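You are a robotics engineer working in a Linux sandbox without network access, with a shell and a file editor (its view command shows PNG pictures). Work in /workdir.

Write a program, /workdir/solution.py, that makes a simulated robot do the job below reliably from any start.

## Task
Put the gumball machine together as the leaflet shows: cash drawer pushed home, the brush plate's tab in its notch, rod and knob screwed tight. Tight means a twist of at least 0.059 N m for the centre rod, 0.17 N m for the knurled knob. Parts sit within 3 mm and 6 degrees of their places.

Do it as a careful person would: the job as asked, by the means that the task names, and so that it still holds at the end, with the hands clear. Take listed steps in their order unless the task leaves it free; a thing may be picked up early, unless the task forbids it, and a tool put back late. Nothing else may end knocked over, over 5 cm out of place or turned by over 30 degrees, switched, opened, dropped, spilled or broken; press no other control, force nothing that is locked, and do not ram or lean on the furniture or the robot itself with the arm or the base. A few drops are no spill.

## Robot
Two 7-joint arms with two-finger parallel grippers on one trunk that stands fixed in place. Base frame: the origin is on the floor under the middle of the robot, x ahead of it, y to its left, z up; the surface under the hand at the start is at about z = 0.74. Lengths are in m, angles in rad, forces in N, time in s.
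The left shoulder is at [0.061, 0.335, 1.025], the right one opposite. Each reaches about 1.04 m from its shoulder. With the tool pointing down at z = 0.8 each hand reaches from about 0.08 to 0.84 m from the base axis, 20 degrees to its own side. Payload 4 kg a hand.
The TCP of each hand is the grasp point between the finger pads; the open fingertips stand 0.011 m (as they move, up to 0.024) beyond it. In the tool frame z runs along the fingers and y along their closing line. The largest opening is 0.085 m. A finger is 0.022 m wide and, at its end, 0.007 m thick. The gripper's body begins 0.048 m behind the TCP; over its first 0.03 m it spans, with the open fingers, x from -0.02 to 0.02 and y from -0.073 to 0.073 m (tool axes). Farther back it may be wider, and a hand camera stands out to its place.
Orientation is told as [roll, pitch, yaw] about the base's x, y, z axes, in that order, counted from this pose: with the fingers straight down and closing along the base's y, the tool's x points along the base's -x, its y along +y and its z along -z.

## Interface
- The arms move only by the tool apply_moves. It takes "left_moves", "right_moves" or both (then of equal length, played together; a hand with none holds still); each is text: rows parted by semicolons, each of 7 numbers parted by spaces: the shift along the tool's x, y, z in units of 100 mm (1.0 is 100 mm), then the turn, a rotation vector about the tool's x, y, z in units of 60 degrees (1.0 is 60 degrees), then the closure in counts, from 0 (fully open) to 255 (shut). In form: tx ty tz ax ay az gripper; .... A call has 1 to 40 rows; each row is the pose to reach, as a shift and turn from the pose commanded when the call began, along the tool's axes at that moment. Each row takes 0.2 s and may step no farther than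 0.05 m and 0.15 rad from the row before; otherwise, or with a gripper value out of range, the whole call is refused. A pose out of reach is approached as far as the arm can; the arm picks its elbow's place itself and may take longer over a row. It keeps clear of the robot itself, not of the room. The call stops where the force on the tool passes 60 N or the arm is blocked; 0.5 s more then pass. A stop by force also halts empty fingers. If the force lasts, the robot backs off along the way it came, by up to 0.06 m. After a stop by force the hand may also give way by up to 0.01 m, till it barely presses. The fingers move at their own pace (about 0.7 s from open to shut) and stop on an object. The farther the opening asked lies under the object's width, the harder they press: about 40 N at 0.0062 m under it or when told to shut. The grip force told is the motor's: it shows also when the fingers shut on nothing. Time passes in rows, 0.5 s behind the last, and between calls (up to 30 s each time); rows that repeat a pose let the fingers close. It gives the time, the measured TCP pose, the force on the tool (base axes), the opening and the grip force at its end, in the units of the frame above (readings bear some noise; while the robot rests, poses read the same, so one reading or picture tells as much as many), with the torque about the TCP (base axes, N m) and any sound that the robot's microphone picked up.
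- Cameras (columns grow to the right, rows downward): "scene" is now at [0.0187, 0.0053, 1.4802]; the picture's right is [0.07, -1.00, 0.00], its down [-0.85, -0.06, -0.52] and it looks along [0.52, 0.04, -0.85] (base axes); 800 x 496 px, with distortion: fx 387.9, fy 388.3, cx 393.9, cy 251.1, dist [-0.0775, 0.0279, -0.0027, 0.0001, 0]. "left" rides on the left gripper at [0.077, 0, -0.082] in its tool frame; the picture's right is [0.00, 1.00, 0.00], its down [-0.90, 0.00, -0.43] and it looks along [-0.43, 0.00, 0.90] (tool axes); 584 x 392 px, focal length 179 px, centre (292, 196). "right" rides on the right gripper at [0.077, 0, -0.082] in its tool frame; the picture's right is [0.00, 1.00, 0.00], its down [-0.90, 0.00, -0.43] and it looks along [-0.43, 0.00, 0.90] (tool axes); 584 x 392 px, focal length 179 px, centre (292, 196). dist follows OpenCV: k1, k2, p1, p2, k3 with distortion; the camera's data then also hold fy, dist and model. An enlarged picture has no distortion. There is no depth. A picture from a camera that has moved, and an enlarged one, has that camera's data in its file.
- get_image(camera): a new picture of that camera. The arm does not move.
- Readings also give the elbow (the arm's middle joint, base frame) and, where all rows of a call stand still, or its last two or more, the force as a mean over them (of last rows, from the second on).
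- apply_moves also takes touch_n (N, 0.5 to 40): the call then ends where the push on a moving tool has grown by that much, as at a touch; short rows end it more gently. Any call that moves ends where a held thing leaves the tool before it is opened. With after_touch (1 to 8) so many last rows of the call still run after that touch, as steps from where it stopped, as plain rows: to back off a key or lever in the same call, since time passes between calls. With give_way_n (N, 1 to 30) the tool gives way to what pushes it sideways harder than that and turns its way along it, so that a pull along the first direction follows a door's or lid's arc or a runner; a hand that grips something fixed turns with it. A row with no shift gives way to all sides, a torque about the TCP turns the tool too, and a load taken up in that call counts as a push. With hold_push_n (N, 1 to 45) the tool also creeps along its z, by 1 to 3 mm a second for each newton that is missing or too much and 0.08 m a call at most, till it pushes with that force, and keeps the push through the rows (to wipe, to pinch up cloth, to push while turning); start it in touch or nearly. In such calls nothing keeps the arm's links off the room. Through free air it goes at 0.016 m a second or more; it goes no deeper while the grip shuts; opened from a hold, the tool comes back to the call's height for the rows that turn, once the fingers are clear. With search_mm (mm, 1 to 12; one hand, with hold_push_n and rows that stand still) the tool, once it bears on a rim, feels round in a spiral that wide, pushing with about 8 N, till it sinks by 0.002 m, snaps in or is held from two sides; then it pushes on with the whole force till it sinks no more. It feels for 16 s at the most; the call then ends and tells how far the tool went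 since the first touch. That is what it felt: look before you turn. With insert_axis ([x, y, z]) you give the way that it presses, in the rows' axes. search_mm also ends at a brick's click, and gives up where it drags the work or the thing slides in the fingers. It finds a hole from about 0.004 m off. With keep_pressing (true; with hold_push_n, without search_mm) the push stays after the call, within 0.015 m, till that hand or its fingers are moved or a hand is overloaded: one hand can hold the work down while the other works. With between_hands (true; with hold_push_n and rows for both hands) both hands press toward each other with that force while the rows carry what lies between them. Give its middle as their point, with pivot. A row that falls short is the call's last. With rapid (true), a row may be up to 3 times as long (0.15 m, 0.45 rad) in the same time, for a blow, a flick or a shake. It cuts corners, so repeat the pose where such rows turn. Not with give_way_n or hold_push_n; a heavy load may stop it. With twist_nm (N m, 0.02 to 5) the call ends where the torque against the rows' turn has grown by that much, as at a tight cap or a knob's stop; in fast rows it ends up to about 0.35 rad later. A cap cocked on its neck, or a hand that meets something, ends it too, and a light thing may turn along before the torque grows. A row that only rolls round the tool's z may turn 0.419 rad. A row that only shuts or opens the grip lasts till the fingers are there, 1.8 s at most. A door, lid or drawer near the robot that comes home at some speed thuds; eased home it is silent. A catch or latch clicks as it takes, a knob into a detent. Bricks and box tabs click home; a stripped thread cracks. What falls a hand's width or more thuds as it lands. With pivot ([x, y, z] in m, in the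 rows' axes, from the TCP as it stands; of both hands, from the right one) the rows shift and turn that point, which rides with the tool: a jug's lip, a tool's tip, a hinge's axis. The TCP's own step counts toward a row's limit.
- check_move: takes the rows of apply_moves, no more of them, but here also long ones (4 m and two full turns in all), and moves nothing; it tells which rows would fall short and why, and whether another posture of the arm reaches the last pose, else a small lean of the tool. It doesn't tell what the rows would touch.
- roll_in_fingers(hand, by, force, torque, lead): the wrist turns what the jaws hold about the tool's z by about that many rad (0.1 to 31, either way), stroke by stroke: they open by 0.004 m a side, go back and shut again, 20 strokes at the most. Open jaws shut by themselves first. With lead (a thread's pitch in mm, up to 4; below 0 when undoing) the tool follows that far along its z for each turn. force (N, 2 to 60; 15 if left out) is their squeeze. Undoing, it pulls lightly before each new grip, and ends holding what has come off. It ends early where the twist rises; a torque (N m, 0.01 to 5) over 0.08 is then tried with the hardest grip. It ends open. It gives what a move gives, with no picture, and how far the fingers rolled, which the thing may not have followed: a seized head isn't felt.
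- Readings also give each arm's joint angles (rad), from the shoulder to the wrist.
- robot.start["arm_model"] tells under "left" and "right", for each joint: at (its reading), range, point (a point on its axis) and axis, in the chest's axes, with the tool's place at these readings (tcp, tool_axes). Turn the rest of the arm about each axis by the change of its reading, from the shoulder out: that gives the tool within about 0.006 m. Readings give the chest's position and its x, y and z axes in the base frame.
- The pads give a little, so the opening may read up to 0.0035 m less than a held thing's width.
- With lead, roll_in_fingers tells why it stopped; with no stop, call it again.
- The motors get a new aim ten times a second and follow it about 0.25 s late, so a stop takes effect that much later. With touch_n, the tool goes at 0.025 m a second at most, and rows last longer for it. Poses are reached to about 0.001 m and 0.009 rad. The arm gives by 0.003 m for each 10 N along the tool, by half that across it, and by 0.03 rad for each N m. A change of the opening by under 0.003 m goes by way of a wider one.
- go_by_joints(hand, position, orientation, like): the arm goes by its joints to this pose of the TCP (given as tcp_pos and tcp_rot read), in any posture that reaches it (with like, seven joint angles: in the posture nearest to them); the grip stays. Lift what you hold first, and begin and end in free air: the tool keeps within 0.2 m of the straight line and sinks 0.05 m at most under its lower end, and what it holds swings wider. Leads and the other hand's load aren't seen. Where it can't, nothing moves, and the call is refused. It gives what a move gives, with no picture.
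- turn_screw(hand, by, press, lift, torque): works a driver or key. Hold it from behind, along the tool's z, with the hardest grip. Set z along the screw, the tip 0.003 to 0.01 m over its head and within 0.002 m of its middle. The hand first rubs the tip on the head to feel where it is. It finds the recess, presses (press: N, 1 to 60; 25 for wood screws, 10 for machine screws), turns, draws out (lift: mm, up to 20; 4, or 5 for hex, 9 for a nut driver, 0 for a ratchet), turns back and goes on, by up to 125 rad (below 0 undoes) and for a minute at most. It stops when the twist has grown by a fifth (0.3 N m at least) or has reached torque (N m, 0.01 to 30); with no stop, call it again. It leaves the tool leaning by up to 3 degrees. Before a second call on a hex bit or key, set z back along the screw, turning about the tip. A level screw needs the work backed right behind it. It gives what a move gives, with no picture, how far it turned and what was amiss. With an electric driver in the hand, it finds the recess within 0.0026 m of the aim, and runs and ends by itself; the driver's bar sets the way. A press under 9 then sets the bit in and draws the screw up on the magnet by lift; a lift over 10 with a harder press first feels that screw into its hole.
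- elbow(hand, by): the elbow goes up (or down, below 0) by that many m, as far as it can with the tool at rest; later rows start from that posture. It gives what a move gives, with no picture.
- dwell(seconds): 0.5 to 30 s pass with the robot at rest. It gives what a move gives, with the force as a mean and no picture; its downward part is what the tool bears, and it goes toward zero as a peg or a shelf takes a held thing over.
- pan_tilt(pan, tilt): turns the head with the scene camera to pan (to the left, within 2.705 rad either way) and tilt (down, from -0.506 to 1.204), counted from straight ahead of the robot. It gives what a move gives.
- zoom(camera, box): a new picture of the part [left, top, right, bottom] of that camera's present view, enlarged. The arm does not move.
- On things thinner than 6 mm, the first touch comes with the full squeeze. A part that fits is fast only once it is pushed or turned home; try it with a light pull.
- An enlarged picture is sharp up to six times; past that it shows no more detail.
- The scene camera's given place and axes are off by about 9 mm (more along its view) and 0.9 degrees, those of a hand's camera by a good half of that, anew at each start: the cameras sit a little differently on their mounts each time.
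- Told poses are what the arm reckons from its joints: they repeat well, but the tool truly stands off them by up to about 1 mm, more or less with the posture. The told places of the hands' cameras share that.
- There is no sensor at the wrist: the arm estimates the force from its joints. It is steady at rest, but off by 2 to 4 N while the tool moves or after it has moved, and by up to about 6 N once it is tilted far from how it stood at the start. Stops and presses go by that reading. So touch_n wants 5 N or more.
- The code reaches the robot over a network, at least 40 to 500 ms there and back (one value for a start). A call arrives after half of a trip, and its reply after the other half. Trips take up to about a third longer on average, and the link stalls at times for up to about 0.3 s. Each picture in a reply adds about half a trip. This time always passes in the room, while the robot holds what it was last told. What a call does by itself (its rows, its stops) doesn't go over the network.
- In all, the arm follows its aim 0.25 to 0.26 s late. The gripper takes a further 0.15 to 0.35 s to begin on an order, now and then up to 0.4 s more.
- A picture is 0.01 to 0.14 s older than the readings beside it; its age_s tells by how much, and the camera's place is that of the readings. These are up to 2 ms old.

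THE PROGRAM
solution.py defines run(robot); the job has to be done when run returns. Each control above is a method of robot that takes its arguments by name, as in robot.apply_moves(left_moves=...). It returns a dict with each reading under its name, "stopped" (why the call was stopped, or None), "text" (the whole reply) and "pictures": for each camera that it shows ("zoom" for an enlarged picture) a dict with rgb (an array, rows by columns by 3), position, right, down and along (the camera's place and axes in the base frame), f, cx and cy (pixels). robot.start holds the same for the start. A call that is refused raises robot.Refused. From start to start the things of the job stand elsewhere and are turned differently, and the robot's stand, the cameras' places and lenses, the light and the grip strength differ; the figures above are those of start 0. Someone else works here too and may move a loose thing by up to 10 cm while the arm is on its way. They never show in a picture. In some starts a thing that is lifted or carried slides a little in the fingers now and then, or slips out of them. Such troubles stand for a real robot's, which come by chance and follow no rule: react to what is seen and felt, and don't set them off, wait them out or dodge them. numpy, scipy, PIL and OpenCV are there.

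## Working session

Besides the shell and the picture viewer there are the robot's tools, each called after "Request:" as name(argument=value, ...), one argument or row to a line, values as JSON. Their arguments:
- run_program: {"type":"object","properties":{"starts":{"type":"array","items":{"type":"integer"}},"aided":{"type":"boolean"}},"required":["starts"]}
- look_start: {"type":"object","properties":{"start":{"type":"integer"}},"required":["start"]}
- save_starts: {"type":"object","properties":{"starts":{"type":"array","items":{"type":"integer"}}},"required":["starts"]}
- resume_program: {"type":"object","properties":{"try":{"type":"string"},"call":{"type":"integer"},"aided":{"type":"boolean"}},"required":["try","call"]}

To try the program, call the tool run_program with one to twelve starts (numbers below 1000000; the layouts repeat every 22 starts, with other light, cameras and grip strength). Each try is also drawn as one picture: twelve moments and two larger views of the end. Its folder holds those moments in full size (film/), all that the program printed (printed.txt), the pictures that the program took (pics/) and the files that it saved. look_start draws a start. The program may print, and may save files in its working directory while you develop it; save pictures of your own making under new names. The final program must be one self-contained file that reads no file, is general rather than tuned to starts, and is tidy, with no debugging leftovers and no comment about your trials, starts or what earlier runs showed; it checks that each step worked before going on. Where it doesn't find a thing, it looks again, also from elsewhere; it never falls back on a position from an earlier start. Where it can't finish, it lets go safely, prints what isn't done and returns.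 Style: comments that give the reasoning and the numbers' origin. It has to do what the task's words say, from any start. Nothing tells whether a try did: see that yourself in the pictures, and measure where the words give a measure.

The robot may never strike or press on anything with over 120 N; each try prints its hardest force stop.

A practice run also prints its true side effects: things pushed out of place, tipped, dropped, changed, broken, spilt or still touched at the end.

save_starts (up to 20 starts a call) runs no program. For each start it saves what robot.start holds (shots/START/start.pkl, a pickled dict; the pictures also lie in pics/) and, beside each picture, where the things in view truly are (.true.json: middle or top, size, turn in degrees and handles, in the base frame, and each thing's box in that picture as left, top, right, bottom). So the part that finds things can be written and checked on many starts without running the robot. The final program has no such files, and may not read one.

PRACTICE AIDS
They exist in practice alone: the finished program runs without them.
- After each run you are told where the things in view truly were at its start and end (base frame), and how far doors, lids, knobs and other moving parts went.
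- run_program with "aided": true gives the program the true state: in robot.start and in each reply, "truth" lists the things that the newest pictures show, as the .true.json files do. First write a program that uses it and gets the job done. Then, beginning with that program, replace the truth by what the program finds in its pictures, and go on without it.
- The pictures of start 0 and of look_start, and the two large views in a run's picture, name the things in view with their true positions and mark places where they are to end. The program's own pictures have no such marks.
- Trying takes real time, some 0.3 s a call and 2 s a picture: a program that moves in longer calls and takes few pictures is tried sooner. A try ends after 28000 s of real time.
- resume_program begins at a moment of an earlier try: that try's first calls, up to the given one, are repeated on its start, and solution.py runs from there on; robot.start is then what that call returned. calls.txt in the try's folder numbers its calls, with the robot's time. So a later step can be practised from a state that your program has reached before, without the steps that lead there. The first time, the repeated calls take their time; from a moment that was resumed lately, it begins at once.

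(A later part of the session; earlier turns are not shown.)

```bash
cd /workdir; cat src/s3*; cat src/s4*
```

```text
# ---------------------------------------------------------------- pictures

def ramp(value, low, high):
    return np.clip((value - low) / (high - low), 0, 1)


def camera_of(picture):
    return frame(picture['position'], np.array([picture['right'], picture['down'], picture['along']]).T)


def zoom_box(picture, camera, points):
    """The part of a camera's whole picture that shows these points, at most six times enlarged."""
    size = np.array(picture['rgb'].shape[1::-1])
    local = put(np.linalg.inv(camera), points)
    pixels = local[:, :2] / np.maximum(local[:, 2:], 0.02) * picture['f'] + [picture['cx'], picture['cy']]
    low, high = np.clip([pixels.min(axis=0), pixels.max(axis=0)], 0, size)
    extent = size * np.clip(((high - low) / size).max(), 1 / 6, 1)
    corner = np.clip((low + high - extent) / 2, 0, size - extent)
    return [int(value) for value in (*corner, *(corner + extent))]


class View:
    """A picture without distortion. mount corrects the told frame of its camera: a shift and a
    turn, both in the camera's axes."""

    def __init__(self, picture, told, mount):
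        self.rgb, self.told, self.focal = picture['rgb'], told, picture['f']
        self.centre = np.array([picture['cx'], picture['cy']]) - 0.5
        self.size = np.array(self.rgb.shape[1::-1])
        # blind: what is never of account in this view, such as the fingers. hidden: what isn't now.
        self.hidden = self.blind = np.zeros(self.rgb.shape[:2], np.uint8)
        self.fields = {}
        self.remount(mount)

    def remount(self, mount):
        camera = self.told @ frame(mount[:3], spin(mount[3:]))
        self.eye, self.axes = camera[:3, 3], camera[:3, :3]

    def pixels(self, points):
        local = (points - self.eye) @ self.axes
        return local[..., :2] / np.maximum(local[..., 2:], 0.005) * self.focal + self.centre

    def scale(self, pose, points):
        """Pixels for each metre, at these points of a part."""
        middle = put(pose, points.sum(axis=0) / max(len(points), 1))
        return self.focal / max((middle - self.eye) @ self.axes[:, 2], 0.04)

    def inside(self, pixels):
        return ((pixels > 2) & (pixels < self.size - 3)).all(axis=-1)

    def sample(self, image, pixels):
        """The image's values at these pixels; 0 outside it."""
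        u, v = np.moveaxis(np.rint(np.clip(pixels, 0, self.size - 1)).astype(int), -1, 0)
        return image[v, u] * self.inside(pixels)

    def outline(self, pose, solids, margin=2):
        """A mask of what these convex solids cover."""
        mask = np.zeros_like(self.hidden)
        for solid in solids:
            hull = cv2.convexHull(np.clip(self.pixels(put(pose, solid)), -2e4, 2e4).astype(np.int32))
            cv2.fillConvexPoly(mask, hull, 1)
        return cv2.dilate(mask, np.ones((2 * margin + 1,) * 2, np.uint8))

    def cover(self, things, margin=2):
        """A mask of what these things (name: frame) cover."""
        mask = np.zeros_like(self.hidden)
        for name, pose in things.items():
            mask |= self.outline(pose, SHAPES[name].solids, margin)
        return mask

    def hide(self, things):
        """From now on, these things (name: frame) are left out of account."""
        self.hidden = self.blind | self.cover(things)

    def focus(self, pose, things):
        """Hides what stands before this frame. The globe can be seen through."""
        eye = upright(self.eye)
        self.hide({name: other for name, other in things.items()
                   if name != 'globe' and apart(other, pose) > 0.03 and apart(other, eye) < apart(pose, eye)})

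    @cached_property
    def channels(self):
        """Light and two hues. Logarithms make contrasts independent of the light. Red counts
        double: glass and chrome differ from the green table by little else."""
        red, green, blue = np.log(self.rgb.astype(np.float32) + 16).transpose(2, 0, 1)
        return np.dstack([(red + green + blue) / 3, 2 * (red - green), blue - green])

    @cached_property
    def colours(self):
        """How much each pixel belongs to each class of colour, from 0 to 1. All is taken against
        the table's own colour, which takes out the light and the camera's cast."""
        smooth = cv2.GaussianBlur(self.channels, (0, 0), 1.2)
        greenness = -smooth[..., 1] / 2 - smooth[..., 2]
        table = np.median(smooth[greenness > 0.7 * np.percentile(greenness, 97)], axis=0)
        light, red, blue = (smooth - table).transpose(2, 0, 1)
        red = red / 2
        other = ramp(np.hypot(red, blue), 0.06, 0.14)
        pale = other * ramp(-red, -0.75, -0.6) * ramp(blue, -0.1, 0.0)
        return dict(other=other, pale=pale, glass=ramp(red + blue, 0.03, 0.12),
                    red=ramp(red, 0.8, 1.0),
                    wood=ramp(red, 0.4, 0.5) * ramp(-blue, 0.0, 0.1) * ramp(-red, -1.1, -0.9),
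                    black=pale * ramp(-light, 0.3, 0.6),
                    white=pale * ramp(light, 0.05, 0.25))

    def field(self, blur):
        """The edges at this scale, as complex numbers: the size tells how clear an edge is (0 to
        1), the phase is twice its normal's angle, so it doesn't matter which side is lighter."""
        blur = 2 ** (round(2 * np.log2(max(blur, 1))) / 2)
        if blur not in self.fields:
            smooth = cv2.GaussianBlur(self.channels, (0, 0), blur)
            gx, gy = (cv2.Sobel(smooth, -1, i, 1 - i, scale=blur / 8) for i in (1, 0))
            xx, yy, xy = (gx * gx).sum(axis=2), (gy * gy).sum(axis=2), (gx * gy).sum(axis=2)
            peak = cv2.dilate(xx + yy, np.ones((2 * int(blur) + 1,) * 2, np.uint8))
            grain = 3 * np.median((xx + yy)[::4, ::4]) + 0.012 ** 2
            self.fields[blur] = (xx - yy + 2j * xy) / (peak + grain)
        return self.fields[blur]

    def project(self, shape, pose):
        """The shape's visible edge points (own frame), their pixels and the edges' normals."""
        points, directions = shape.edges(pose, self.eye)
        pixels = self.pixels(put(pose, points))
        along = self.pixels(put(pose, points + 1e-4 * directions)) - pixels
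        normals = along[:, ::-1] * [1, -1] / (norm(along, axis=1, keepdims=True) + 1e-9)
        return points, pixels, normals

    def search(self, shape, poses, shifts, step):
        """The best of these frames with any of these shifts, which lie a step apart."""
        best, field = (-np.inf, poses[0]), None
        for pose in poses:
            points, _, normals = self.project(shape, pose)
            if field is None:
                field = self.field(0.7 * step * self.scale(pose, points))
            pixels = self.pixels(put(pose, points) + shifts[:, None])
            clear = (self.sample(field, pixels) * (normals @ [1, -1j]) ** 2).real
            score = ((clear - 0.2) * self.sample(1 - self.hidden, pixels)).sum(axis=1)
            if score.max() > best[0]:
                best = (score.max(), moved(pose, np.r_[shifts[score.argmax()], 0, 0, 0]))
        return best[1]

    def clearness(self, shape, pose):
        """For each edge point of the shape: how clear its edge is, and whether it is in sight."""
        points, pixels, normals = self.project(shape, pose)
        shown = self.sample(1 - self.hidden, pixels)
        field = self.field(0.5 * MM * self.scale(pose, points))
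        return (self.sample(field, pixels) * (normals @ [1, -1j]) ** 2).real * shown, shown

    def match(self, shape, pose):
        """How clearly the picture shows the shape's edges there, and what share of them it could
        show; both from 0 to 1."""
        clear, shown = self.clearness(shape, pose)
        return clear.sum() / max(shown.sum(), 12) / shape.faint, shown.sum() / max(len(shown), 1)

    def evidence(self, shape, pose):
        """An edge that shows speaks for the frame, one that should and doesn't against it."""
        clear, shown = self.clearness(shape, pose)
        return (clear - 0.25 * shown).sum()

    def bareness(self, shape, pose, others):
        """The share of bare table in a band round the shape, where no other things cover it."""
        inner, outer = (self.outline(pose, shape.solids, round(width * self.scale(pose, shape.hull)))
                        for width in (0.003, 0.009))
        band = outer > (inner | self.blind | self.cover(others, 6))
        return 1 - self.colours['other'][band].sum() / max(band.sum(), 1)

    def best(self, shape, poses):
        return max(poses, key=lambda pose: self.evidence(shape, pose))

    def snap(self, shape, pose, reach):
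        """For the shape's edge points, the clearest edges within reach: points, pixels, normals."""
        points, pixels, normals = self.project(shape, pose)
        keep = self.sample(1 - self.hidden, pixels) > 0
        points, pixels, normals = points[keep], pixels[keep], normals[keep]
        if not len(points):
            return points, pixels, normals
        reach = max(reach * self.scale(pose, points), 1.5)
        across = np.arange(-np.ceil(reach) - 1.5, np.ceil(reach) + 1.6, 0.5)
        profile = 0
        for along in (-3, -1.5, 0, 1.5, 3):
            grid = ((pixels + along * normals[:, ::-1] * [1, -1])[:, None]
                    + across[:, None] * normals[:, None]).astype(np.float32)
            profile = profile + cv2.remap(self.channels, grid[..., 0], grid[..., 1], cv2.INTER_LINEAR,
                                          borderMode=cv2.BORDER_REPLICATE) / 5
        slope = norm(profile[:, 4:] + profile[:, 3:-1] - profile[:, 1:-3] - profile[:, :-4], axis=2)
        across = across[2:-2]
        left, middle, right = slope[:, :-2], slope[:, 1:-1], slope[:, 2:]
        peaks = np.sqrt(middle) * ((middle >= left) & (middle > right) & (middle > 0.03))
        peaks *= np.exp(-(across[1:-1] / reach) ** 2)
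        pick = np.arange(len(points)), peaks.argmax(axis=1)
        bend = np.minimum(left[pick] - 2 * middle[pick] + right[pick], -1e-6)
        offset = across[1:-1][pick[1]] + 0.25 * (left[pick] - right[pick]) / bend
        keep = peaks[pick] > 0
        return points[keep], (pixels + offset[:, None] * normals)[keep], normals[keep]

    def misses(self, pose, snapped):
        """By how many mm the shape's edges miss the snapped ones."""
        points, pixels, normals = snapped
        miss = ((self.pixels(put(pose, points)) - pixels) * normals).sum(axis=1)
        return miss / (self.scale(pose, points) * MM)

    def fit(self, shape, pose, freedom, reaches=(2.5, 1.5, 0.8, 0.6)):
        """The frame that lays the shape's edges on the picture's. freedom: the directions, as rows
        of shift and turn, in which it may change."""
        # Unknowns of like size: 1 is a mm, or a turn that moves the part's rim by about that.
        freedom = np.asarray(freedom, float) * [MM, MM, MM, 0.02, 0.02, 0.02]
        for reach in reaches:
            snapped = self.snap(shape, pose, reach * MM)
            if len(snapped[0]) < 8:
                break
            change = solve(lambda x: self.misses(moved(pose, x @ freedom), snapped),
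                           len(freedom), reach / 3)
            pose = moved(pose, change @ freedom)
        return pose


def solve(misses, count, tolerance):
    """Least squares from zero, with little weight on misses far over the tolerance. A weak pull
    toward zero keeps unknowns at rest that the picture doesn't tell."""
    return least_squares(lambda x: np.r_[misses(x), 0.03 * x], np.zeros(count), loss='cauchy',
                         f_scale=tolerance, xtol=1e-4, ftol=1e-5, max_nfev=30).x


SLIDE, TURN, LIFT, LEAN = np.eye(6)[[0, 1]], np.eye(6)[[5]], np.eye(6)[[2]], np.eye(6)[[3, 4]]


# ---------------------------------------------------------------- finding things

CELL = 0.004
CELLS = np.stack(np.meshgrid(np.arange(0.1, 1.3, CELL), np.arange(-0.9, 0.9, CELL), [TABLE],
                             indexing='ij'), axis=-1)[:, :, 0]


def lookup(chart, points):
    """The values that a chart over CELLS has under these points."""
    index = np.rint((points[..., :2] - CELLS[0, 0, :2]) / CELL).astype(int)
    index = np.clip(index, 0, np.array(chart.shape) - 1)
    return chart[index[..., 0], index[..., 1]]


def disc(radius):
    size = 2 * round(radius / CELL) + 1
    return cv2.getStructuringElement(cv2.MORPH_ELLIPSE, (size, size))


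def largest(mask):
    """The largest connected piece of a mask."""
    labels = cv2.connectedComponents(mask.astype(np.uint8))[1]
    return labels == 1 + np.bincount(labels[labels > 0] - 1, minlength=1).argmax()


def depth_in(mask):
    """How far each cell lies inside the mask; below 0 outside."""
    inner, outer = (cv2.distanceTransform(m.astype(np.uint8), cv2.DIST_L2, 5) for m in (mask, ~mask))
    return (inner - outer) * CELL


class Table:
    """Charts of the table, from a picture of the scene camera.

    top:  how far a cell lies inside the free table top.
    room: how far it is from anything tall. Whatever ends the view of the green top (leaflet,
          cartons, wall) counts as tall, and so does all that is behind it.
    backdrop: the top with its notches closed, for a part not yet found may have cut those.
    """

    def __init__(self, view, parts):
        pixels = view.pixels(CELLS)
        green = view.sample(view.colours['other'] < 0.5, pixels).astype(np.uint8)
        green = largest(cv2.morphologyEx(green, cv2.MORPH_OPEN, disc(0.008)))
        if not green.any():
            raise GiveUp('the table is not in sight')
        hull = cv2.fillConvexPoly(np.zeros(green.shape, np.uint8),
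                                  cv2.convexHull(cv2.findNonZero(green.astype(np.uint8))), 1) > 0
        offset = (CELLS - view.eye)[..., :2]
        distance = norm(offset, axis=2)
        ray = np.rint((np.arctan2(offset[..., 1], offset[..., 0]) + np.pi) / 0.012).astype(int)
        far = np.full(ray.max() + 1, distance[green].min() + 0.1)
        np.maximum.at(far, ray[green], distance[green])
        # Where a part ends the view, the table goes on as far as on both sides of it.
        cut = view.sample(view.cover(parts, 6) > 0, pixels) & (abs(distance - far[ray]) < 0.01)
        clear = np.setdiff1d(np.arange(len(far)), ray[cut])
        for i in np.unique(ray[cut]):
            after = np.searchsorted(clear, i)
            far[i] = max(far[i], far[clear[max(after - 1, 0):after + 1]].min())
        low = distance <= far[ray]
        for name, pose in parts.items():
            low |= norm((CELLS - pose[:3, 3])[..., :2], axis=2) < SHAPES[name].radius
        self.top, self.room = depth_in(hull & low), depth_in(low)
        self.backdrop = cv2.morphologyEx((self.top > 0.006).astype(np.uint8), cv2.MORPH_CLOSE, disc(0.1))


def steps(span, step):
    return np.arange(-round(span / step), round(span / step) + 1) * step


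def settle_on(view, shape, pose, span, turn=0.1, lift=0.0):
    """The frame of a part that is known to within span, turn and lift. Its lean stays."""
    period, radius = shape.period, shape.radius
    if lying(pose):
        period, radius = 2 * np.pi, max(radius, shape.height / 2)
    fine = min(1.5 * MM, radius / 8)
    for step in sorted({max(min(span / 6, radius / 4), fine), fine}, reverse=True):
        poses = [turned(pose, put(pose, shape.middle), t * UP) for t in steps(min(period / 2, turn), step / radius)]
        shifts = np.array(list(product(steps(span, step), steps(span, step), steps(lift, 0.004))))
        pose = view.search(shape, poses, shifts, step)
        span, turn = 1.4 * step, 1.4 * step / radius
    return view.fit(shape, pose, np.r_[SLIDE, TURN[:period > 0], LIFT[:lift > 0]])


def loosened(view, shape, pose):
    """The frame with any height and lean, if the picture speaks for that: the part may rest on
    something, or be caught on its way down."""
    middle = put(pose, shape.middle)
    leans = [np.zeros(3), *(lean * unit(way) for lean in steps(0.4, 0.1)[5:] for way in np.arange(12) * np.pi / 6)]
    ray = (view.eye - middle) / (view.eye - middle)[2]
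    shifts = np.array([[x, y, 0] + z * ray for x, y, z in
                       product(steps(0.003, 0.0015), steps(0.003, 0.0015), steps(0.008, 0.004) + 0.004)])
    starts = (pose, view.search(shape, [turned(pose, middle, lean) for lean in leans], shifts, 0.0015))
    # A round part's turn about its own axis doesn't show, and is left alone.
    freedom = np.r_[SLIDE, LIFT, np.c_[np.zeros((3, 3)), pose[:3, :3].T][:3 if shape.period else 2]]
    free = view.best(shape, (view.fit(shape, start, freedom) for start in starts))
    differs = free[:3, 2] @ pose[:3, 2] < np.cos(LEVEL) or put(free, shape.middle)[2] - middle[2] > 0.002
    sunk = shape.ground(free)[2, 3] < TABLE - 0.002
    better = view.evidence(shape, free) > 1.1 * max(view.evidence(shape, pose), 0) + 2
    return free if differs and better and not sunk else pose


def locate(view, shape, guess, span, lift=0.0):
    """The frame of a part whose turn is unknown."""
    pose = settle_on(view, shape, guess, span, np.inf)
    poses = [pose]
    if shape.flip:
        poses.append(pose @ upright((2 * shape.flip * MM, 0), np.pi, 0))
    if lying(pose):     # a coarse search tells neither where its ends are nor which is which
        shifts = steps(shape.height / 4, MM)[:, None] * pose[:3, 2] * [1, 1, 0]
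        poses = [view.search(shape, [turned(pose, put(pose, shape.middle), turn * UP)], shifts, MM)
                 for turn in (0, np.pi)]
    if len(poses) > 1 or lift:
        poses = [settle_on(view, shape, pose, 0.005, lift=lift) for pose in poses]
    return view.best(shape, poses)


def turned_to_fit(view, shape, pose):
    """The frame with its turn searched anew: a small thing like the plate's tab only counts once
    the place is exact."""
    turns = steps(shape.period / 2, 1.5 * MM / shape.radius)
    pose = view.search(shape, [pose @ upright((0, 0), turn, 0) for turn in turns], np.zeros((1, 3)), 1.5 * MM)
    return view.fit(shape, pose, np.r_[SLIDE, TURN])


def front_of(view, body):
    """The body's frame with its four sides told apart, or None if the view doesn't tell. Seen from
    above, the chrome coin handle stands out before the table, which shows on both its flanks."""
    chrome = view.colours['other'] * (1 - view.colours['red'])
    sides, signs = [body @ upright((0, 0), i * np.pi / 2, 0) for i in range(4)], np.full(4, np.nan)
    for i, side in enumerate(sides):
        handle, flanks = (view.project(shape, side)[1] for shape in (HANDLE, FLANKS))
        if view.sample(1 - view.blind, handle).sum() > 10:
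            signs[i] = view.sample(chrome, handle).mean() - view.sample(chrome, flanks).sum() / max(len(flanks), 5)
    likely, possible = np.flatnonzero(signs > 0.55), np.flatnonzero(~(signs < 0.2))
    return next((sides[found[0]] for found in (likely, possible) if len(found) == 1), None)


def candidates(view, name, table, rest):
    """Frames where the picture may show this part resting so, with their matches. Patches of the
    part's colour and size are proposed, and the edges decide."""
    shape = SHAPES[name]
    radius, height = np.array(shape.patch) * MM
    height = put(rest, height * UP)[2]
    raised = CELLS + height * UP
    behind = view.eye + (raised - view.eye) * (view.eye[2] - TABLE) / (view.eye[2] - TABLE - height)
    colour = view.sample(view.colours[shape.colour] * (1 - view.hidden), view.pixels(raised))
    colour = (colour * lookup(table.backdrop, behind)).astype(np.float32)
    inner, outer = (cv2.filter2D(colour, -1, disc(r) / disc(r).sum()) for r in (radius, 1.6 * radius))
    score = cv2.GaussianBlur(inner - 0.6 * outer, (0, 0), 1)
    peaks = np.argwhere((score == cv2.dilate(score, disc(0.7 * radius)))
                        & (score > max(0.3 * score.max(), 0.05)))
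    found = []
    for i, j in sorted(peaks, key=lambda at: -score[at[0], at[1]])[:3 if shape.period else 7]:
        span = 0.036 if name == 'rod' else max(0.5 * shape.radius, 0.01)
        pose = locate(view, shape, upright(CELLS[i, j]) @ rest, span)
        found.append((view.match(shape, pose)[0], pose))
    return found
```

```bash
cd /workdir; cat src/s6*
```

```text
# ---------------------------------------------------------------- planning

ORDER = ('drawer', 'wheel', 'plate', 'rod', 'globe', 'ring', 'lid', 'knob')

# How a part is gripped: its width there, and the opening to come with; the height of the lowest
# corner of the fingertips, and the middle of the contact, in the part's frame; the headings, as
# first and step from the part's x, or None for any; the greatest tilt with which it is mounted.
Grip = namedtuple('Grip', 'width opening low point headings lean')
GRIPS = dict(
    body=Grip(0.014, 0.036, 0.086, (0, 0, 0.094), None, 0.3),                   # by its post
    drawer=Grip(0.013, 0.034, 0.004, (0.0445, 0, 0.012), (0, np.pi), 0.3),      # by its handle
    wheel=Grip(0.024, 0.044, 0.013, (0, 0, 0.020), None, 0.3),                  # by the hubs,
    plate=Grip(0.033, 0.050, 0.0045, (0, 0, 0.010), (0, np.pi / 2), 0.15),      # clear of the springs
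    rod=Grip(0.012, 0.032, 0.074, (0, 0, 0.092), (np.pi / 2, np.pi / 3), 0.6),  # across the flats
    globe=Grip(0.052, 0.076, 0.102, (0, 0, 0.108), None, 0.3),                  # by its neck
    ring=Grip(0.060, 0.080, 0.002, (0, 0, 0.008), None, 0.15),
    lid=Grip(0.022, 0.042, 0.0175, (0, 0, 0.022), None, 0.15),                  # by its boss
    knob=Grip(0.0245, 0.046, 0.004, (0, 0, 0.009), None, 0.0))

# Heights of a part's foot over the body's, found by touch: when home, and when it hovers clear of
# the stud that it goes over. Rod and knob bear on their threads this much above home.
SEAT = dict(drawer=0.012, wheel=0.078, plate=0.089, rod=0.104, globe=0.094, ring=0.1975, lid=0.205, knob=0.231)
HOVER = dict(drawer=0.020, wheel=0.122, plate=0.122, rod=0.150, globe=0.250, ring=0.248, lid=0.248, knob=0.248)
THREAD = dict(rod=0.006, knob=0.006)
PITCH = 0.001
STROKE = 0.8        # how far the wrist turns at a stroke when the fingers screw
# The drawer's middle before the body's axis: hovering clear of the plinth, with its end on the
# plinth's lip, far enough in to stay when let go, and home.
DRAWER_CLEAR, DRAWER_LIP, DRAWER_IN, DRAWER_HOME = 0.120, 0.1055, 0.050, 0.0242
BACK = 0.075        # a hand comes from this far behind its grip, where its camera sees all the part
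RAISE = 0.035       # a part is lifted straight up by this, which also frees the rod from its peg
TILTS = (0, 0.15, -0.15, 0.3, -0.3, 0.45, 0.6, 0.75)
SLANTS = (0.65, -0.65, 0.92, -0.92, 1.12, -1.12, 1.57, -1.57)
STEEP = 1.2         # tilted less against a part's axis, the hand clears the table when that stands

Plan = namedtuple('Plan', 'cost arm grip goal')     # goal: the frame that the part is carried to


def seat_of(name, body, height=None, out=DRAWER_HOME, yaw=0.0):
    """A part's frame on the body, home unless told otherwise."""
    return body @ upright((out * (name == 'drawer'), 0), yaw, SEAT[name] if height is None else height)


def landing_of(name, body, yaw=0.0):
    """A part's frame when it has been lowered onto the body, and is not yet screwed."""
    return seat_of(name, body, SEAT[name] + THREAD.get(name, 0), yaw=yaw)


def standoff(tilt):
    """How far out on the drawer's handle a leaning finger has to go to keep off the drawer's
    front, which stands 13 mm over the handle's middle."""
    return max(0.013 * abs(np.tan(tilt)) + 0.012 / np.cos(tilt) - 0.0135, 0)


def grip_pose(name, part, heading, tilt, beside=np.inf):
    """The pose that grips a standing part. The pads are 22 mm wide, so a tilt lowers one of their
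    corners. That one is kept at its height, and brought toward the middle of the contact. The
    other stays within beside of the part's axis."""
    grip, slope = GRIPS[name], abs(tilt)
    height = grip.low + 0.011 * np.sin(slope)
    x, ahead = 0, min(0.009 * np.sin(slope), beside - 0.011 * np.cos(slope))
    if name == 'drawer':
        x, ahead = grip.point[0] + standoff(tilt), (grip.point[2] - height) * np.tan(slope)
    tips = put(part, np.array([x, 0, height])) + np.sign(tilt) * ahead * unit(heading)
    return backed(np.r_[tips, heading, tilt, 0], fingertip(grip.width))


def grip_poses(name, part, azimuth, lean):
    """The poses that grip a part as it is, tilted against its axis by lean at the most."""
    grip, shape, fall = GRIPS[name], SHAPES[name], lean_of(part)
    if fall > np.pi - TIPPED:       # on its head, it is gripped as though that were its foot
        part = turned(part, put(part, shape.middle), np.pi * part[:3, 1])
    headings = azimuth - yaw_of(part) + steps(2.4, 0.3)
    if TIPPED < lean_of(part):
        headings = np.arctan2(part[2, 1], part[2, 0]) + np.array([0, np.pi])
    elif grip.headings:
        headings = grip.headings[0] + np.arange(0, 6.28, grip.headings[1])
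    # A part that has tipped over is gripped so that the hand clears the table before and after
    # it has turned the part by a quarter.
    tilts, beside = (SLANTS, shape.radius - 0.0015) if fall > TIPPED else (TILTS, np.inf)
    return [pose_of(part @ tool_frame(grip_pose(name, np.eye(4), heading, tilt, beside)), azimuth)
            for heading, tilt in product(headings, tilts)
            if abs(tilt) <= lean and (name != 'drawer' or standoff(tilt) < 0.01)]


def righted(part, grip):
    """The axes with which a part, gripped so, is set down again. One on its head is laid on its
    side first. One that lies so that it can only be gripped squarely stays on its side."""
    tool = tool_frame(grip)
    if lean_of(part) > np.pi - TIPPED:
        return spin(-np.sign(grip[4]) * np.pi / 2 * tool[:3, 1]) @ part[:3, :3]
    return np.eye(3) if tool[:3, 2] @ part[:3, 2] < -np.cos(STEEP) else part[:3, :3]


def rise_of(name, part):
    """How far a part is lifted straight up. One that has tipped over needs room to swing."""
    return RAISE + GRIPS[name].point[2] * (lean_of(part) > TIPPED)


def part_lumps(name, pose):
    """A part as flat lumps along its foot."""
    lumps = []
    for x, y, length, width, rounding, _ in SHAPES[name].columns:
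        short = max(min(length, width), 0.008 * (length > 0))
        spots = product(*(np.linspace(-1, 1, 2 * int(np.ceil(size / 0.03)) + 1) * size if size > 0 else [0]
                          for size in (length - short, width - short)))
        lumps += [(x + u, y + v, 0, rounding + 1.25 * short, 0) for u, v in spots]
    return placed(pose, np.array(lumps))


def placed(pose, lumps):
    return np.c_[put(pose, lumps[:, :3]), lumps[:, 3:]]


def along(poses, lumps):
    """The lumps of a hand and its load, at each of these poses."""
    return np.array([placed(tool_frame(pose), lumps) for pose in poses])


def laden(name, held):
    return np.r_[hand_lumps(GRIPS[name].width), part_lumps(name, held)]


def gaps(lumps, things):
    """For each pose's lumps, how far they keep from these things (name: frame) or over them."""
    least = np.full(lumps.shape[:-2], 1.0)
    for name, pose in things.items():
        columns = SHAPES[name].columns
        local = put(np.linalg.inv(pose), lumps[..., None, :3])
        beside = norm(np.maximum(abs(local[..., :2] - columns[:, :2]) - columns[:, 2:4], 0), axis=-1)
        beyond = np.maximum(local[..., 2] - columns[:, 5], -local[..., 2])
        gap = np.maximum(beside - columns[:, 4] - lumps[..., 3:4], beyond - lumps[..., 4:])
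        least = np.minimum(least, gap.min(axis=(-2, -1)))
    return least


def without(things, *names):
    return {name: pose for name, pose in things.items() if name not in names}


def around(things, name, pose):
    """The things that a hand at this part has to keep clear of: not those that it sits on."""
    return {other: place for other, place in things.items()
            if other != name and (name == 'drawer' or apart(place, pose) > 0.03)}


def cheapest(plans):
    return min(plans, key=lambda plan: plan.cost, default=None)


def ranked(plans):
    """The plans that are possible, the best first."""
    return sorted((plan for plan in plans if plan.cost < np.inf), key=lambda plan: plan.cost)


def distinct(plans, by_heading):
    """The first of these plans for each arm and tilt, and for each heading too if asked."""
    firsts = {}
    for plan in plans:
        firsts.setdefault((plan.arm.side, round(plan.grip[4], 2), round(plan.grip[3], 2) * by_heading), plan)
    return list(firsts.values())


def best_of(plans):
    return next(iter(ranked(plans)), None)


class Planner:
    """Chooses grips, places and ways. things always maps names to frames."""

    def __init__(self, arms, table):
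        self.arms, self.table = arms, table

    def room(self, lumps):
        return (lookup(self.table.room, lumps) - lumps[..., 3]).min(axis=-1)

    def price(self, arm, poses, lumps, things):
        """What speaks against these poses: little room, tilt, a wound wrist. Infinite if they
        are out of reach or touch something."""
        if not all(arm.reaches(pose) for pose in poses):
            return np.inf
        swept = along(poses, lumps)
        # The chart of tall things errs on the safe side: the leaflet leans away.
        gap = min(gaps(swept, things).min(), self.room(swept).min() + 0.005)
        # The fingers may come near the table, the rest of the hand may not.
        over = swept[..., 2] - swept[..., 4] - TABLE - 0.005 * (swept[..., 4] > 0.015)
        if gap < 0.004 or over[swept[..., 4] > 0].min() < 0:
            return np.inf
        return (40 * max(0.022 - gap, 0) + abs(poses[0][4]) + 2 * abs(poses[0][5])
                + 0.05 * (poses[0][3] - arm.azimuth(poses[0])) ** 2)

    def lookouts(self, point, things, arms=None):
        """Plans to look at this point from above all loose things, each from another side; the
        best first."""
        plans = []
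        for arm, turn in product(arms or self.arms, (0, 0.7, -0.7)):
            poses = [look_pose(point, arm.azimuth(point) + turn, tilt, max(z - point[2], 0.1))
                     for tilt, z in product((0.25, 0.5, 0.7, 0.9), (0.94, 1.03))]
            unparking = 0.1 * arm.parked()
            plans.append(cheapest(Plan(self.price(arm, [pose], hand_lumps(0.085), things) + pose[2] + unparking,
                                       arm, pose, None) for pose in poses))
        return ranked(plans)

    def sighting(self, arm, hover, base, things):
        """A pose near the hovering one, from which the camera sees the base past the held part."""
        lumps, others, options = laden(arm.load, arm.held), without(things, arm.load), []
        for back, side, rise in product((0.045, 0.025), (0, 0.04, -0.04, 0.08, -0.08, 0.14, -0.14), (0.005, 0.04, 0.08)):
            shift = rise * UP - back * unit(hover[3]) + side * unit(hover[3] + np.pi / 2)
            pose = shifted(hover, shift)
            if self.price(arm, [pose], lumps, others) < np.inf:
                hidden = 1 - arm.would_see(pose, MOUNTED[base], things[base])
                # Seen end on, the grey rod hardly shows before the grey parts under it.
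                end_on = max(0.035 - apart(tool_frame(pose) @ arm.camera, things[base]), 0) * (base == 'rod')
                options.append(Plan(norm(shift) + hidden ** 3 + 3 * end_on, arm, pose, None))
        return cheapest(options).grip if options else hover

    def screwing(self, name, things):
        """A plan to turn a part that sits on its thread, with room for the wrist's strokes."""
        part, plans = things[name], []
        for arm, turn in product(self.arms, steps(1.5, 0.5)):
            poses = [grip_pose(name, part, arm.azimuth(part[:3, 3]) + turn + stroke, 0)
                     for stroke in (0, -STROKE, STROKE)]
            cost = self.price(arm, poses, hand_lumps(GRIPS[name].opening), around(things, name, part))
            plans.append(Plan(cost, arm, poses[0], None))
        return best_of(plans)

    def grips(self, name, part, things, lean=np.inf):
        """The ways to pick this part up, the best first."""
        grip, plans = GRIPS[name], []
        lumps = np.r_[hand_lumps(grip.opening), hand_lumps(grip.width)]
        for arm in self.arms:
            for pose in grip_poses(name, part, arm.azimuth(part[:3, 3]), lean):
                poses = [pose, backed(pose, BACK / 2), backed(pose, BACK), shifted(pose, rise_of(name, part) * UP)]
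                cost = self.price(arm, poses, lumps, around(things, name, part))
                # With a finger between its springs, the plate has little play.
                cost += 0.7 * (name == 'plate' and abs(wrap(pose[3] - yaw_of(part), np.pi)) < 0.1)
                plans.append(Plan(cost, arm, pose, None))
        return ranked(plans)

    def mounting(self, arm, name, held, things):
        """The cheapest way for this arm to mount a part that it holds so: cost and hovering frame."""
        body = things['body']
        if name == 'drawer':
            stops = [seat_of(name, body, HOVER[name], DRAWER_CLEAR), seat_of(name, body, out=DRAWER_LIP),
                     seat_of(name, body, out=0.08), seat_of(name, body, out=DRAWER_IN)]
            poses = [arm.pose_for(stop, held) for stop in stops]
            poses.append(shifted(poses[0], 0.05 * UP))
            cost = max(self.price(arm, poses, hand_lumps(GRIPS[name].opening), without(things, name)),
                       self.price(arm, poses, laden(name, held), without(things, name, 'body')))
            # From behind the handle, the camera sees little of the drawer.
            return cost + 0.4 * (held[0, 0] > 0), stops[0]
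        yaws = [0.0]
        if name != 'plate':
            yaws = (arm.azimuth(body[:3, 3]) - arm.pose_for(body, held)[3]) + np.array([0, 0.5, -0.5, 1, -1, 1.6, -1.6])
        beside = around(things, name, body)
        options = []
        for yaw in yaws:
            stops = [seat_of(name, body, height, yaw=yaw) for height in (HOVER[name], SEAT[name])]
            poses = [arm.pose_for(stop, held) for stop in stops]
            options.append((self.price(arm, poses, hand_lumps(GRIPS[name].opening), beside), stops[0]))
            if options[-1][0] < abs(poses[0][4]) + 0.05:
                break
        return min(options, key=lambda option: option[0])

    def direct(self, name, part, things):
        """The best plan to pick the part up and mount it in one go, or None."""
        plans = []
        # A round part can be mounted with any heading, so one grip for each arm and tilt will do.
        for plan in distinct(self.grips(name, part, things, GRIPS[name].lean), name in ('drawer', 'plate')):
            cost, goal = self.mounting(plan.arm, name, np.linalg.inv(tool_frame(plan.grip)) @ part, things)
            plans.append(plan._replace(cost=plan.cost + cost, goal=goal))
        return best_of(plans)

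    def nominal(self, arm, name, part, tilt):
        """Whether the arm reaches a part at this frame with its camera on the far side."""
        return arm.reaches(grip_pose(name, part, arm.azimuth(part[:3, 3]), tilt))

    def mounters(self, name, body):
        """The arms and tilts that reach over the body with this part."""
        over = body @ upright((0, 0), z=HOVER[name] + 0.004)
        return [(arm, tilt) for arm, tilt in product(self.arms, TILTS)
                if 0 <= tilt <= GRIPS[name].lean and self.nominal(arm, name, over, tilt)]

    def spots(self, radius, things):
        """Places on the table for a part of this radius, and how much room it has at each."""
        spots = CELLS[::5, ::5][self.table.top[::5, ::5] > radius + 0.02]
        lumps = np.c_[spots, np.tile([radius, 0], (len(spots), 1))][:, None]
        return spots, np.minimum(gaps(lumps, things), lookup(self.table.room, spots) - radius - 0.01)

    def placings(self, arm, name, held, spot, things, axes):
        """Plans to set a part, held so, down at this spot, leaning as with these axes; the best
        first."""
        rest, plans = SHAPES[name].laid(axes), []
        unturned = arm.pose_for(upright(spot) @ rest, held)[3]
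        for turn in (0, 0.6, -0.6, 1.2, -1.2, 1.8, -1.8, 2.4, -2.4):
            goal = upright(spot, arm.azimuth(spot) + turn - unturned) @ rest
            pose = arm.pose_for(goal, held)
            poses = [pose, backed(pose, BACK), shifted(pose, RAISE * UP)]
            plans.append(Plan(self.price(arm, poses, hand_lumps(GRIPS[name].opening), things), arm, pose, goal))
        return ranked(plans)

    def refuge(self, arm, things, taken):
        """A plan to be rid of the held part, as it was and near where it came from, but not at
        the places taken."""
        name, others = arm.load, without(things, arm.load)
        axes = things[name][:3, :3] if lean_of(things[name]) > TIPPED else np.eye(3)
        spots, free = self.spots(SHAPES[name].spread(things[name]), others)
        for place in taken:
            free[norm(spots - place, axis=1) < 0.12] = 0
        cost = norm(spots - things[name][:3, 3], axis=1) + 12 * np.maximum(0.05 - free, 0)
        plans = (best_of(self.placings(arm, name, arm.held, spots[i], others, axes))
                 for i in np.argsort(cost) if free[i] > 0.012)
        return next(filter(None, plans), None)

    def aside(self, name, things, lanes, site):
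        """A plan to stand the part clear of the lanes, if possible where it can be mounted from
        once the body is at the site. A part that has tipped over may need more than one such step."""
        part, shape, others = things[name], SHAPES[name], without(things, name)
        spots, free = self.spots(shape.spread(part), others)
        free = np.minimum(free, self.spots(shape.spread(part), {'body': site})[1] - 0.01)
        if len(lanes):
            beside = norm(spots[:, None, :2] - lanes[:, :2], axis=2) - lanes[:, 3] - shape.radius
            free = np.minimum(free, np.maximum(beside, lanes[:, 2] - lanes[:, 4] - TABLE - shape.height).min(axis=1))
        # A spot is good if it is near, roomy and at an easy reach for an arm that can mount the part.
        helpers = [arm for arm, _ in self.mounters(name, site)] or self.arms
        strain = np.min([abs(norm(spots[:, :2] - arm.shoulder[:2], axis=1) - 0.53) for arm in helpers], axis=0)
        way = norm(spots[:, :2] - part[:2, 3], axis=1)
        cost = way + 12 * np.maximum(0.05 - free, 0) + 6 * np.maximum(strain - 0.11, 0)
        grips = self.grips(name, part, things, STEEP) or self.grips(name, part, things)
        grips = distinct(grips, bool(GRIPS[name].headings))
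        grips = [plan for plan in grips if plan.cost < grips[0].cost + 0.5][:8]
        # What blocks the drawer now is cleared away before its turn.
        later = {'body': site} if len(lanes) else {**others, 'body': site}
        plans, stopgap = [], None
        for i in [i for i in np.argsort(cost) if free[i] > 0.022]:
            if plans and cost[i] + grips[0].cost > cheapest(plans).cost or len(plans) > 5:
                break
            for plan in grips:
                held, axes = np.linalg.inv(tool_frame(plan.grip)) @ part, righted(part, plan.grip)
                stands = lean_of(axes) < TIPPED
                placings = self.placings(plan.arm, name, held, spots[i], others, axes)
                for placing in placings[:1 if stands and not GRIPS[name].headings else None]:
                    option = plan._replace(cost=plan.cost + placing.cost + cost[i], goal=placing.goal)
                    stopgap = stopgap or (option if way[i] > 0.04 and stands else None)
                    onward = (self.direct(name, placing.goal, later) if stands
                              else best_of(self.grips(name, placing.goal, later, STEEP)))
                    if onward:
                        plans.append(option._replace(cost=option.cost + onward.cost))
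        return cheapest(plans) or stopgap

    def pushing(self, things):
        """A plan for shut fingertips to push the drawer home; its pose is the one at the end."""
        drawer, plans = seat_of('drawer', things['body']), []
        out = drawer[:3, 0]
        for arm, side, tilt in product(self.arms, (0, np.pi), TILTS[:6]):
            azimuth = arm.azimuth(drawer[:3, 3])
            pose = grip_pose('drawer', drawer, azimuth + wrap(yaw_of(drawer) + side - azimuth), tilt)
            # From the grip on the handle to behind it: its last 7.5 mm, half a pad, and what a
            # tilt brings forward of the pad over the handle's height.
            pose = shifted(pose, out * (0.0075 + 0.011 / np.cos(tilt) + 0.007 * abs(np.tan(tilt)) - standoff(tilt)))
            poses = [pose, shifted(pose, 0.036 * out), shifted(pose, 0.036 * out + 0.06 * UP)]
            plans.append(Plan(self.price(arm, poses, hand_lumps(0.0), without(things, 'drawer')), arm, pose, None))
        return best_of(plans)

    def drawer_lane(self, fixed):
        """The cost and the lumps of the easiest way to put the drawer in, or None."""
        drawer, options = seat_of('drawer', fixed['body']), []
        push = self.pushing(fixed)
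        for arm, side, tilt in product(self.arms if push else (), (0, np.pi), TILTS[:5]):
            held = np.linalg.inv(tool_frame(grip_pose('drawer', drawer, yaw_of(drawer) + side, tilt))) @ drawer
            options.append((self.mounting(arm, 'drawer', held, fixed)[0], arm, held))
        cost, arm, held = min(options, key=lambda option: option[0], default=(np.inf, None, None))
        if cost == np.inf:
            return None
        poses = [arm.pose_for(seat_of('drawer', fixed['body'], out=out), held)
                 for out in np.linspace(DRAWER_IN, DRAWER_CLEAR, 4)]
        lumps = np.r_[hand_lumps(GRIPS['drawer'].opening), part_lumps('drawer', held)]
        return cost + push.cost, np.vstack([*along(poses, lumps), *along([push.grip], hand_lumps(0.0))])

    def site(self, things):
        """Where the body is to stand. Returns its frame, the lanes that its way there and the
        drawer's need, and the parts in those. Each part to be handled twice costs 1."""
        body = things['body']
        fixed = {name: things[name] for name in ('block', 'rod') if name in things}
        loose = without(things, 'body', *fixed)
        picks = {name: {(arm, tilt) for arm, tilt in product(self.arms, TILTS)
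                        if self.nominal(arm, name, moved(things[name], np.r_[RAISE * UP, 0, 0, 0]), tilt)}
                 for name in ORDER[1:] if name in things}
        options = []
        for shift in product(steps(0.24, 0.02), steps(0.24, 0.02), [0]):
            site, way = moved(body, np.r_[shift, 0, 0, 0]), norm(shift)
            if way and (way < 0.025 or lookup(self.table.top, site[:3, 3]) < 0.09
                        or lookup(self.table.room, site[:3, 3]) < 0.13):
                continue
            # A shifted body ends a few mm off its aim, so it is aimed well inside the reach.
            spare = moved(site, np.r_[0.012 * unit(0.0) * bool(way), 0, 0, 0])
            able = {name: set(self.mounters(name, spare)) for name in ORDER[1:]}
            if not all(able.values()) or 'rod' in picks and not able['rod'] & picks['rod']:
                continue
            track = np.vstack([part_lumps('body', moved(body, np.r_[np.array(shift) * share, 0, 0, 0]))
                               for share in np.linspace(0.3, 1, 2 + int(way / 0.03))])[:None if way else 0]
            if way and gaps(track, fixed) < 0.008:
                continue
            blockers = {name for name in loose if way and gaps(track, {name: loose[name]}) < 0.008}
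            twice = {name for name in picks if not able[name] & picks[name]}
            options.append((0.7 * bool(way) + 6 * way, blockers, twice, site, track))
        best = None
        for cost, blockers, twice, site, track in sorted(options, key=lambda o: o[0] + len(o[1] | o[2])):
            if best and cost + len(blockers | twice) > best[0]:
                break
            lane = self.drawer_lane({**fixed, 'body': site})
            if lane:
                blockers = blockers | {name for name in without(loose, 'drawer')
                                       if gaps(lane[1], {name: loose[name]}) < 0.01}
                cost += lane[0] + len(blockers | twice)
                if not best or cost < best[0]:
                    best = (cost, site, np.r_[track, lane[1]], sorted(blockers))
        if not best:
            raise GiveUp('there is no place for the body where the hands can work on it')
        return best[1:]

    def route(self, arm, goal, lumps, things, least):
        """Poses that lead up, over and down to the goal: as low as the things allow, but at
        least this high. Near tall things the hand turns on a detour toward the robot."""
        def polar(pose):
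            azimuth = arm.azimuth(pose)
            return np.r_[norm(pose[:2] - arm.shoulder[:2]), azimuth / 2, pose[2], pose[3] - azimuth, pose[4:]]

        def plain(pose):
            return np.r_[arm.shoulder[:2] + pose[0] * unit(2 * pose[1])[:2], pose[2], pose[3] + 2 * pose[1], pose[4:]]

        start, end = polar(arm.pose), polar(goal)
        best = None
        for height, detour in product(np.arange(least, 1.2, 0.025), (0, 0.5, 1)):
            up, over = (np.r_[pose[:2], max(pose[2], height), pose[3:]] for pose in (start, end))
            place = (up[:3] + over[:3]) / 2
            place[:2] += detour * (np.array([0.5, -0.2 * arm.sign]) - place[:2])
            stops = [start, up, *([np.r_[place, up[3:]], np.r_[place, over[3:]]] if detour else []), over, end]
            poses = [arm.pose] + [arm.in_reach(plain(pose)) for a, b in zip(stops, stops[1:]) if norm(b - a) > 1e-4
                                  for pose in between(a, b, 0.022, 0.09)] + [goal]
            swept = along(poses, lumps)
            way = np.r_[0, np.cumsum(norm(np.diff(poses, axis=0)[:, :2], axis=1))]
            lacks = []
            for gap in (gaps(swept, things), self.room(swept)):
                # Near its ends, a way needs no more room than they have.
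                need = np.minimum(0.022, np.minimum(gap[0] + way / 3, gap[-1] + (way[-1] - way) / 3) - 0.003)
                lacks.append(max((need - gap).max(), 0))
            cost = 50 * lacks[0] + 10 * lacks[1] + height + 0.05 * detour
            if not best or cost < best[0]:
                best = (cost, lacks[0], poses[1:])
            if best[0] <= height + 0.025:
                break
        if best[1] > 0.012:
            raise Setback(f'the {arm.side} hand has no free way')
        return best[2]
```

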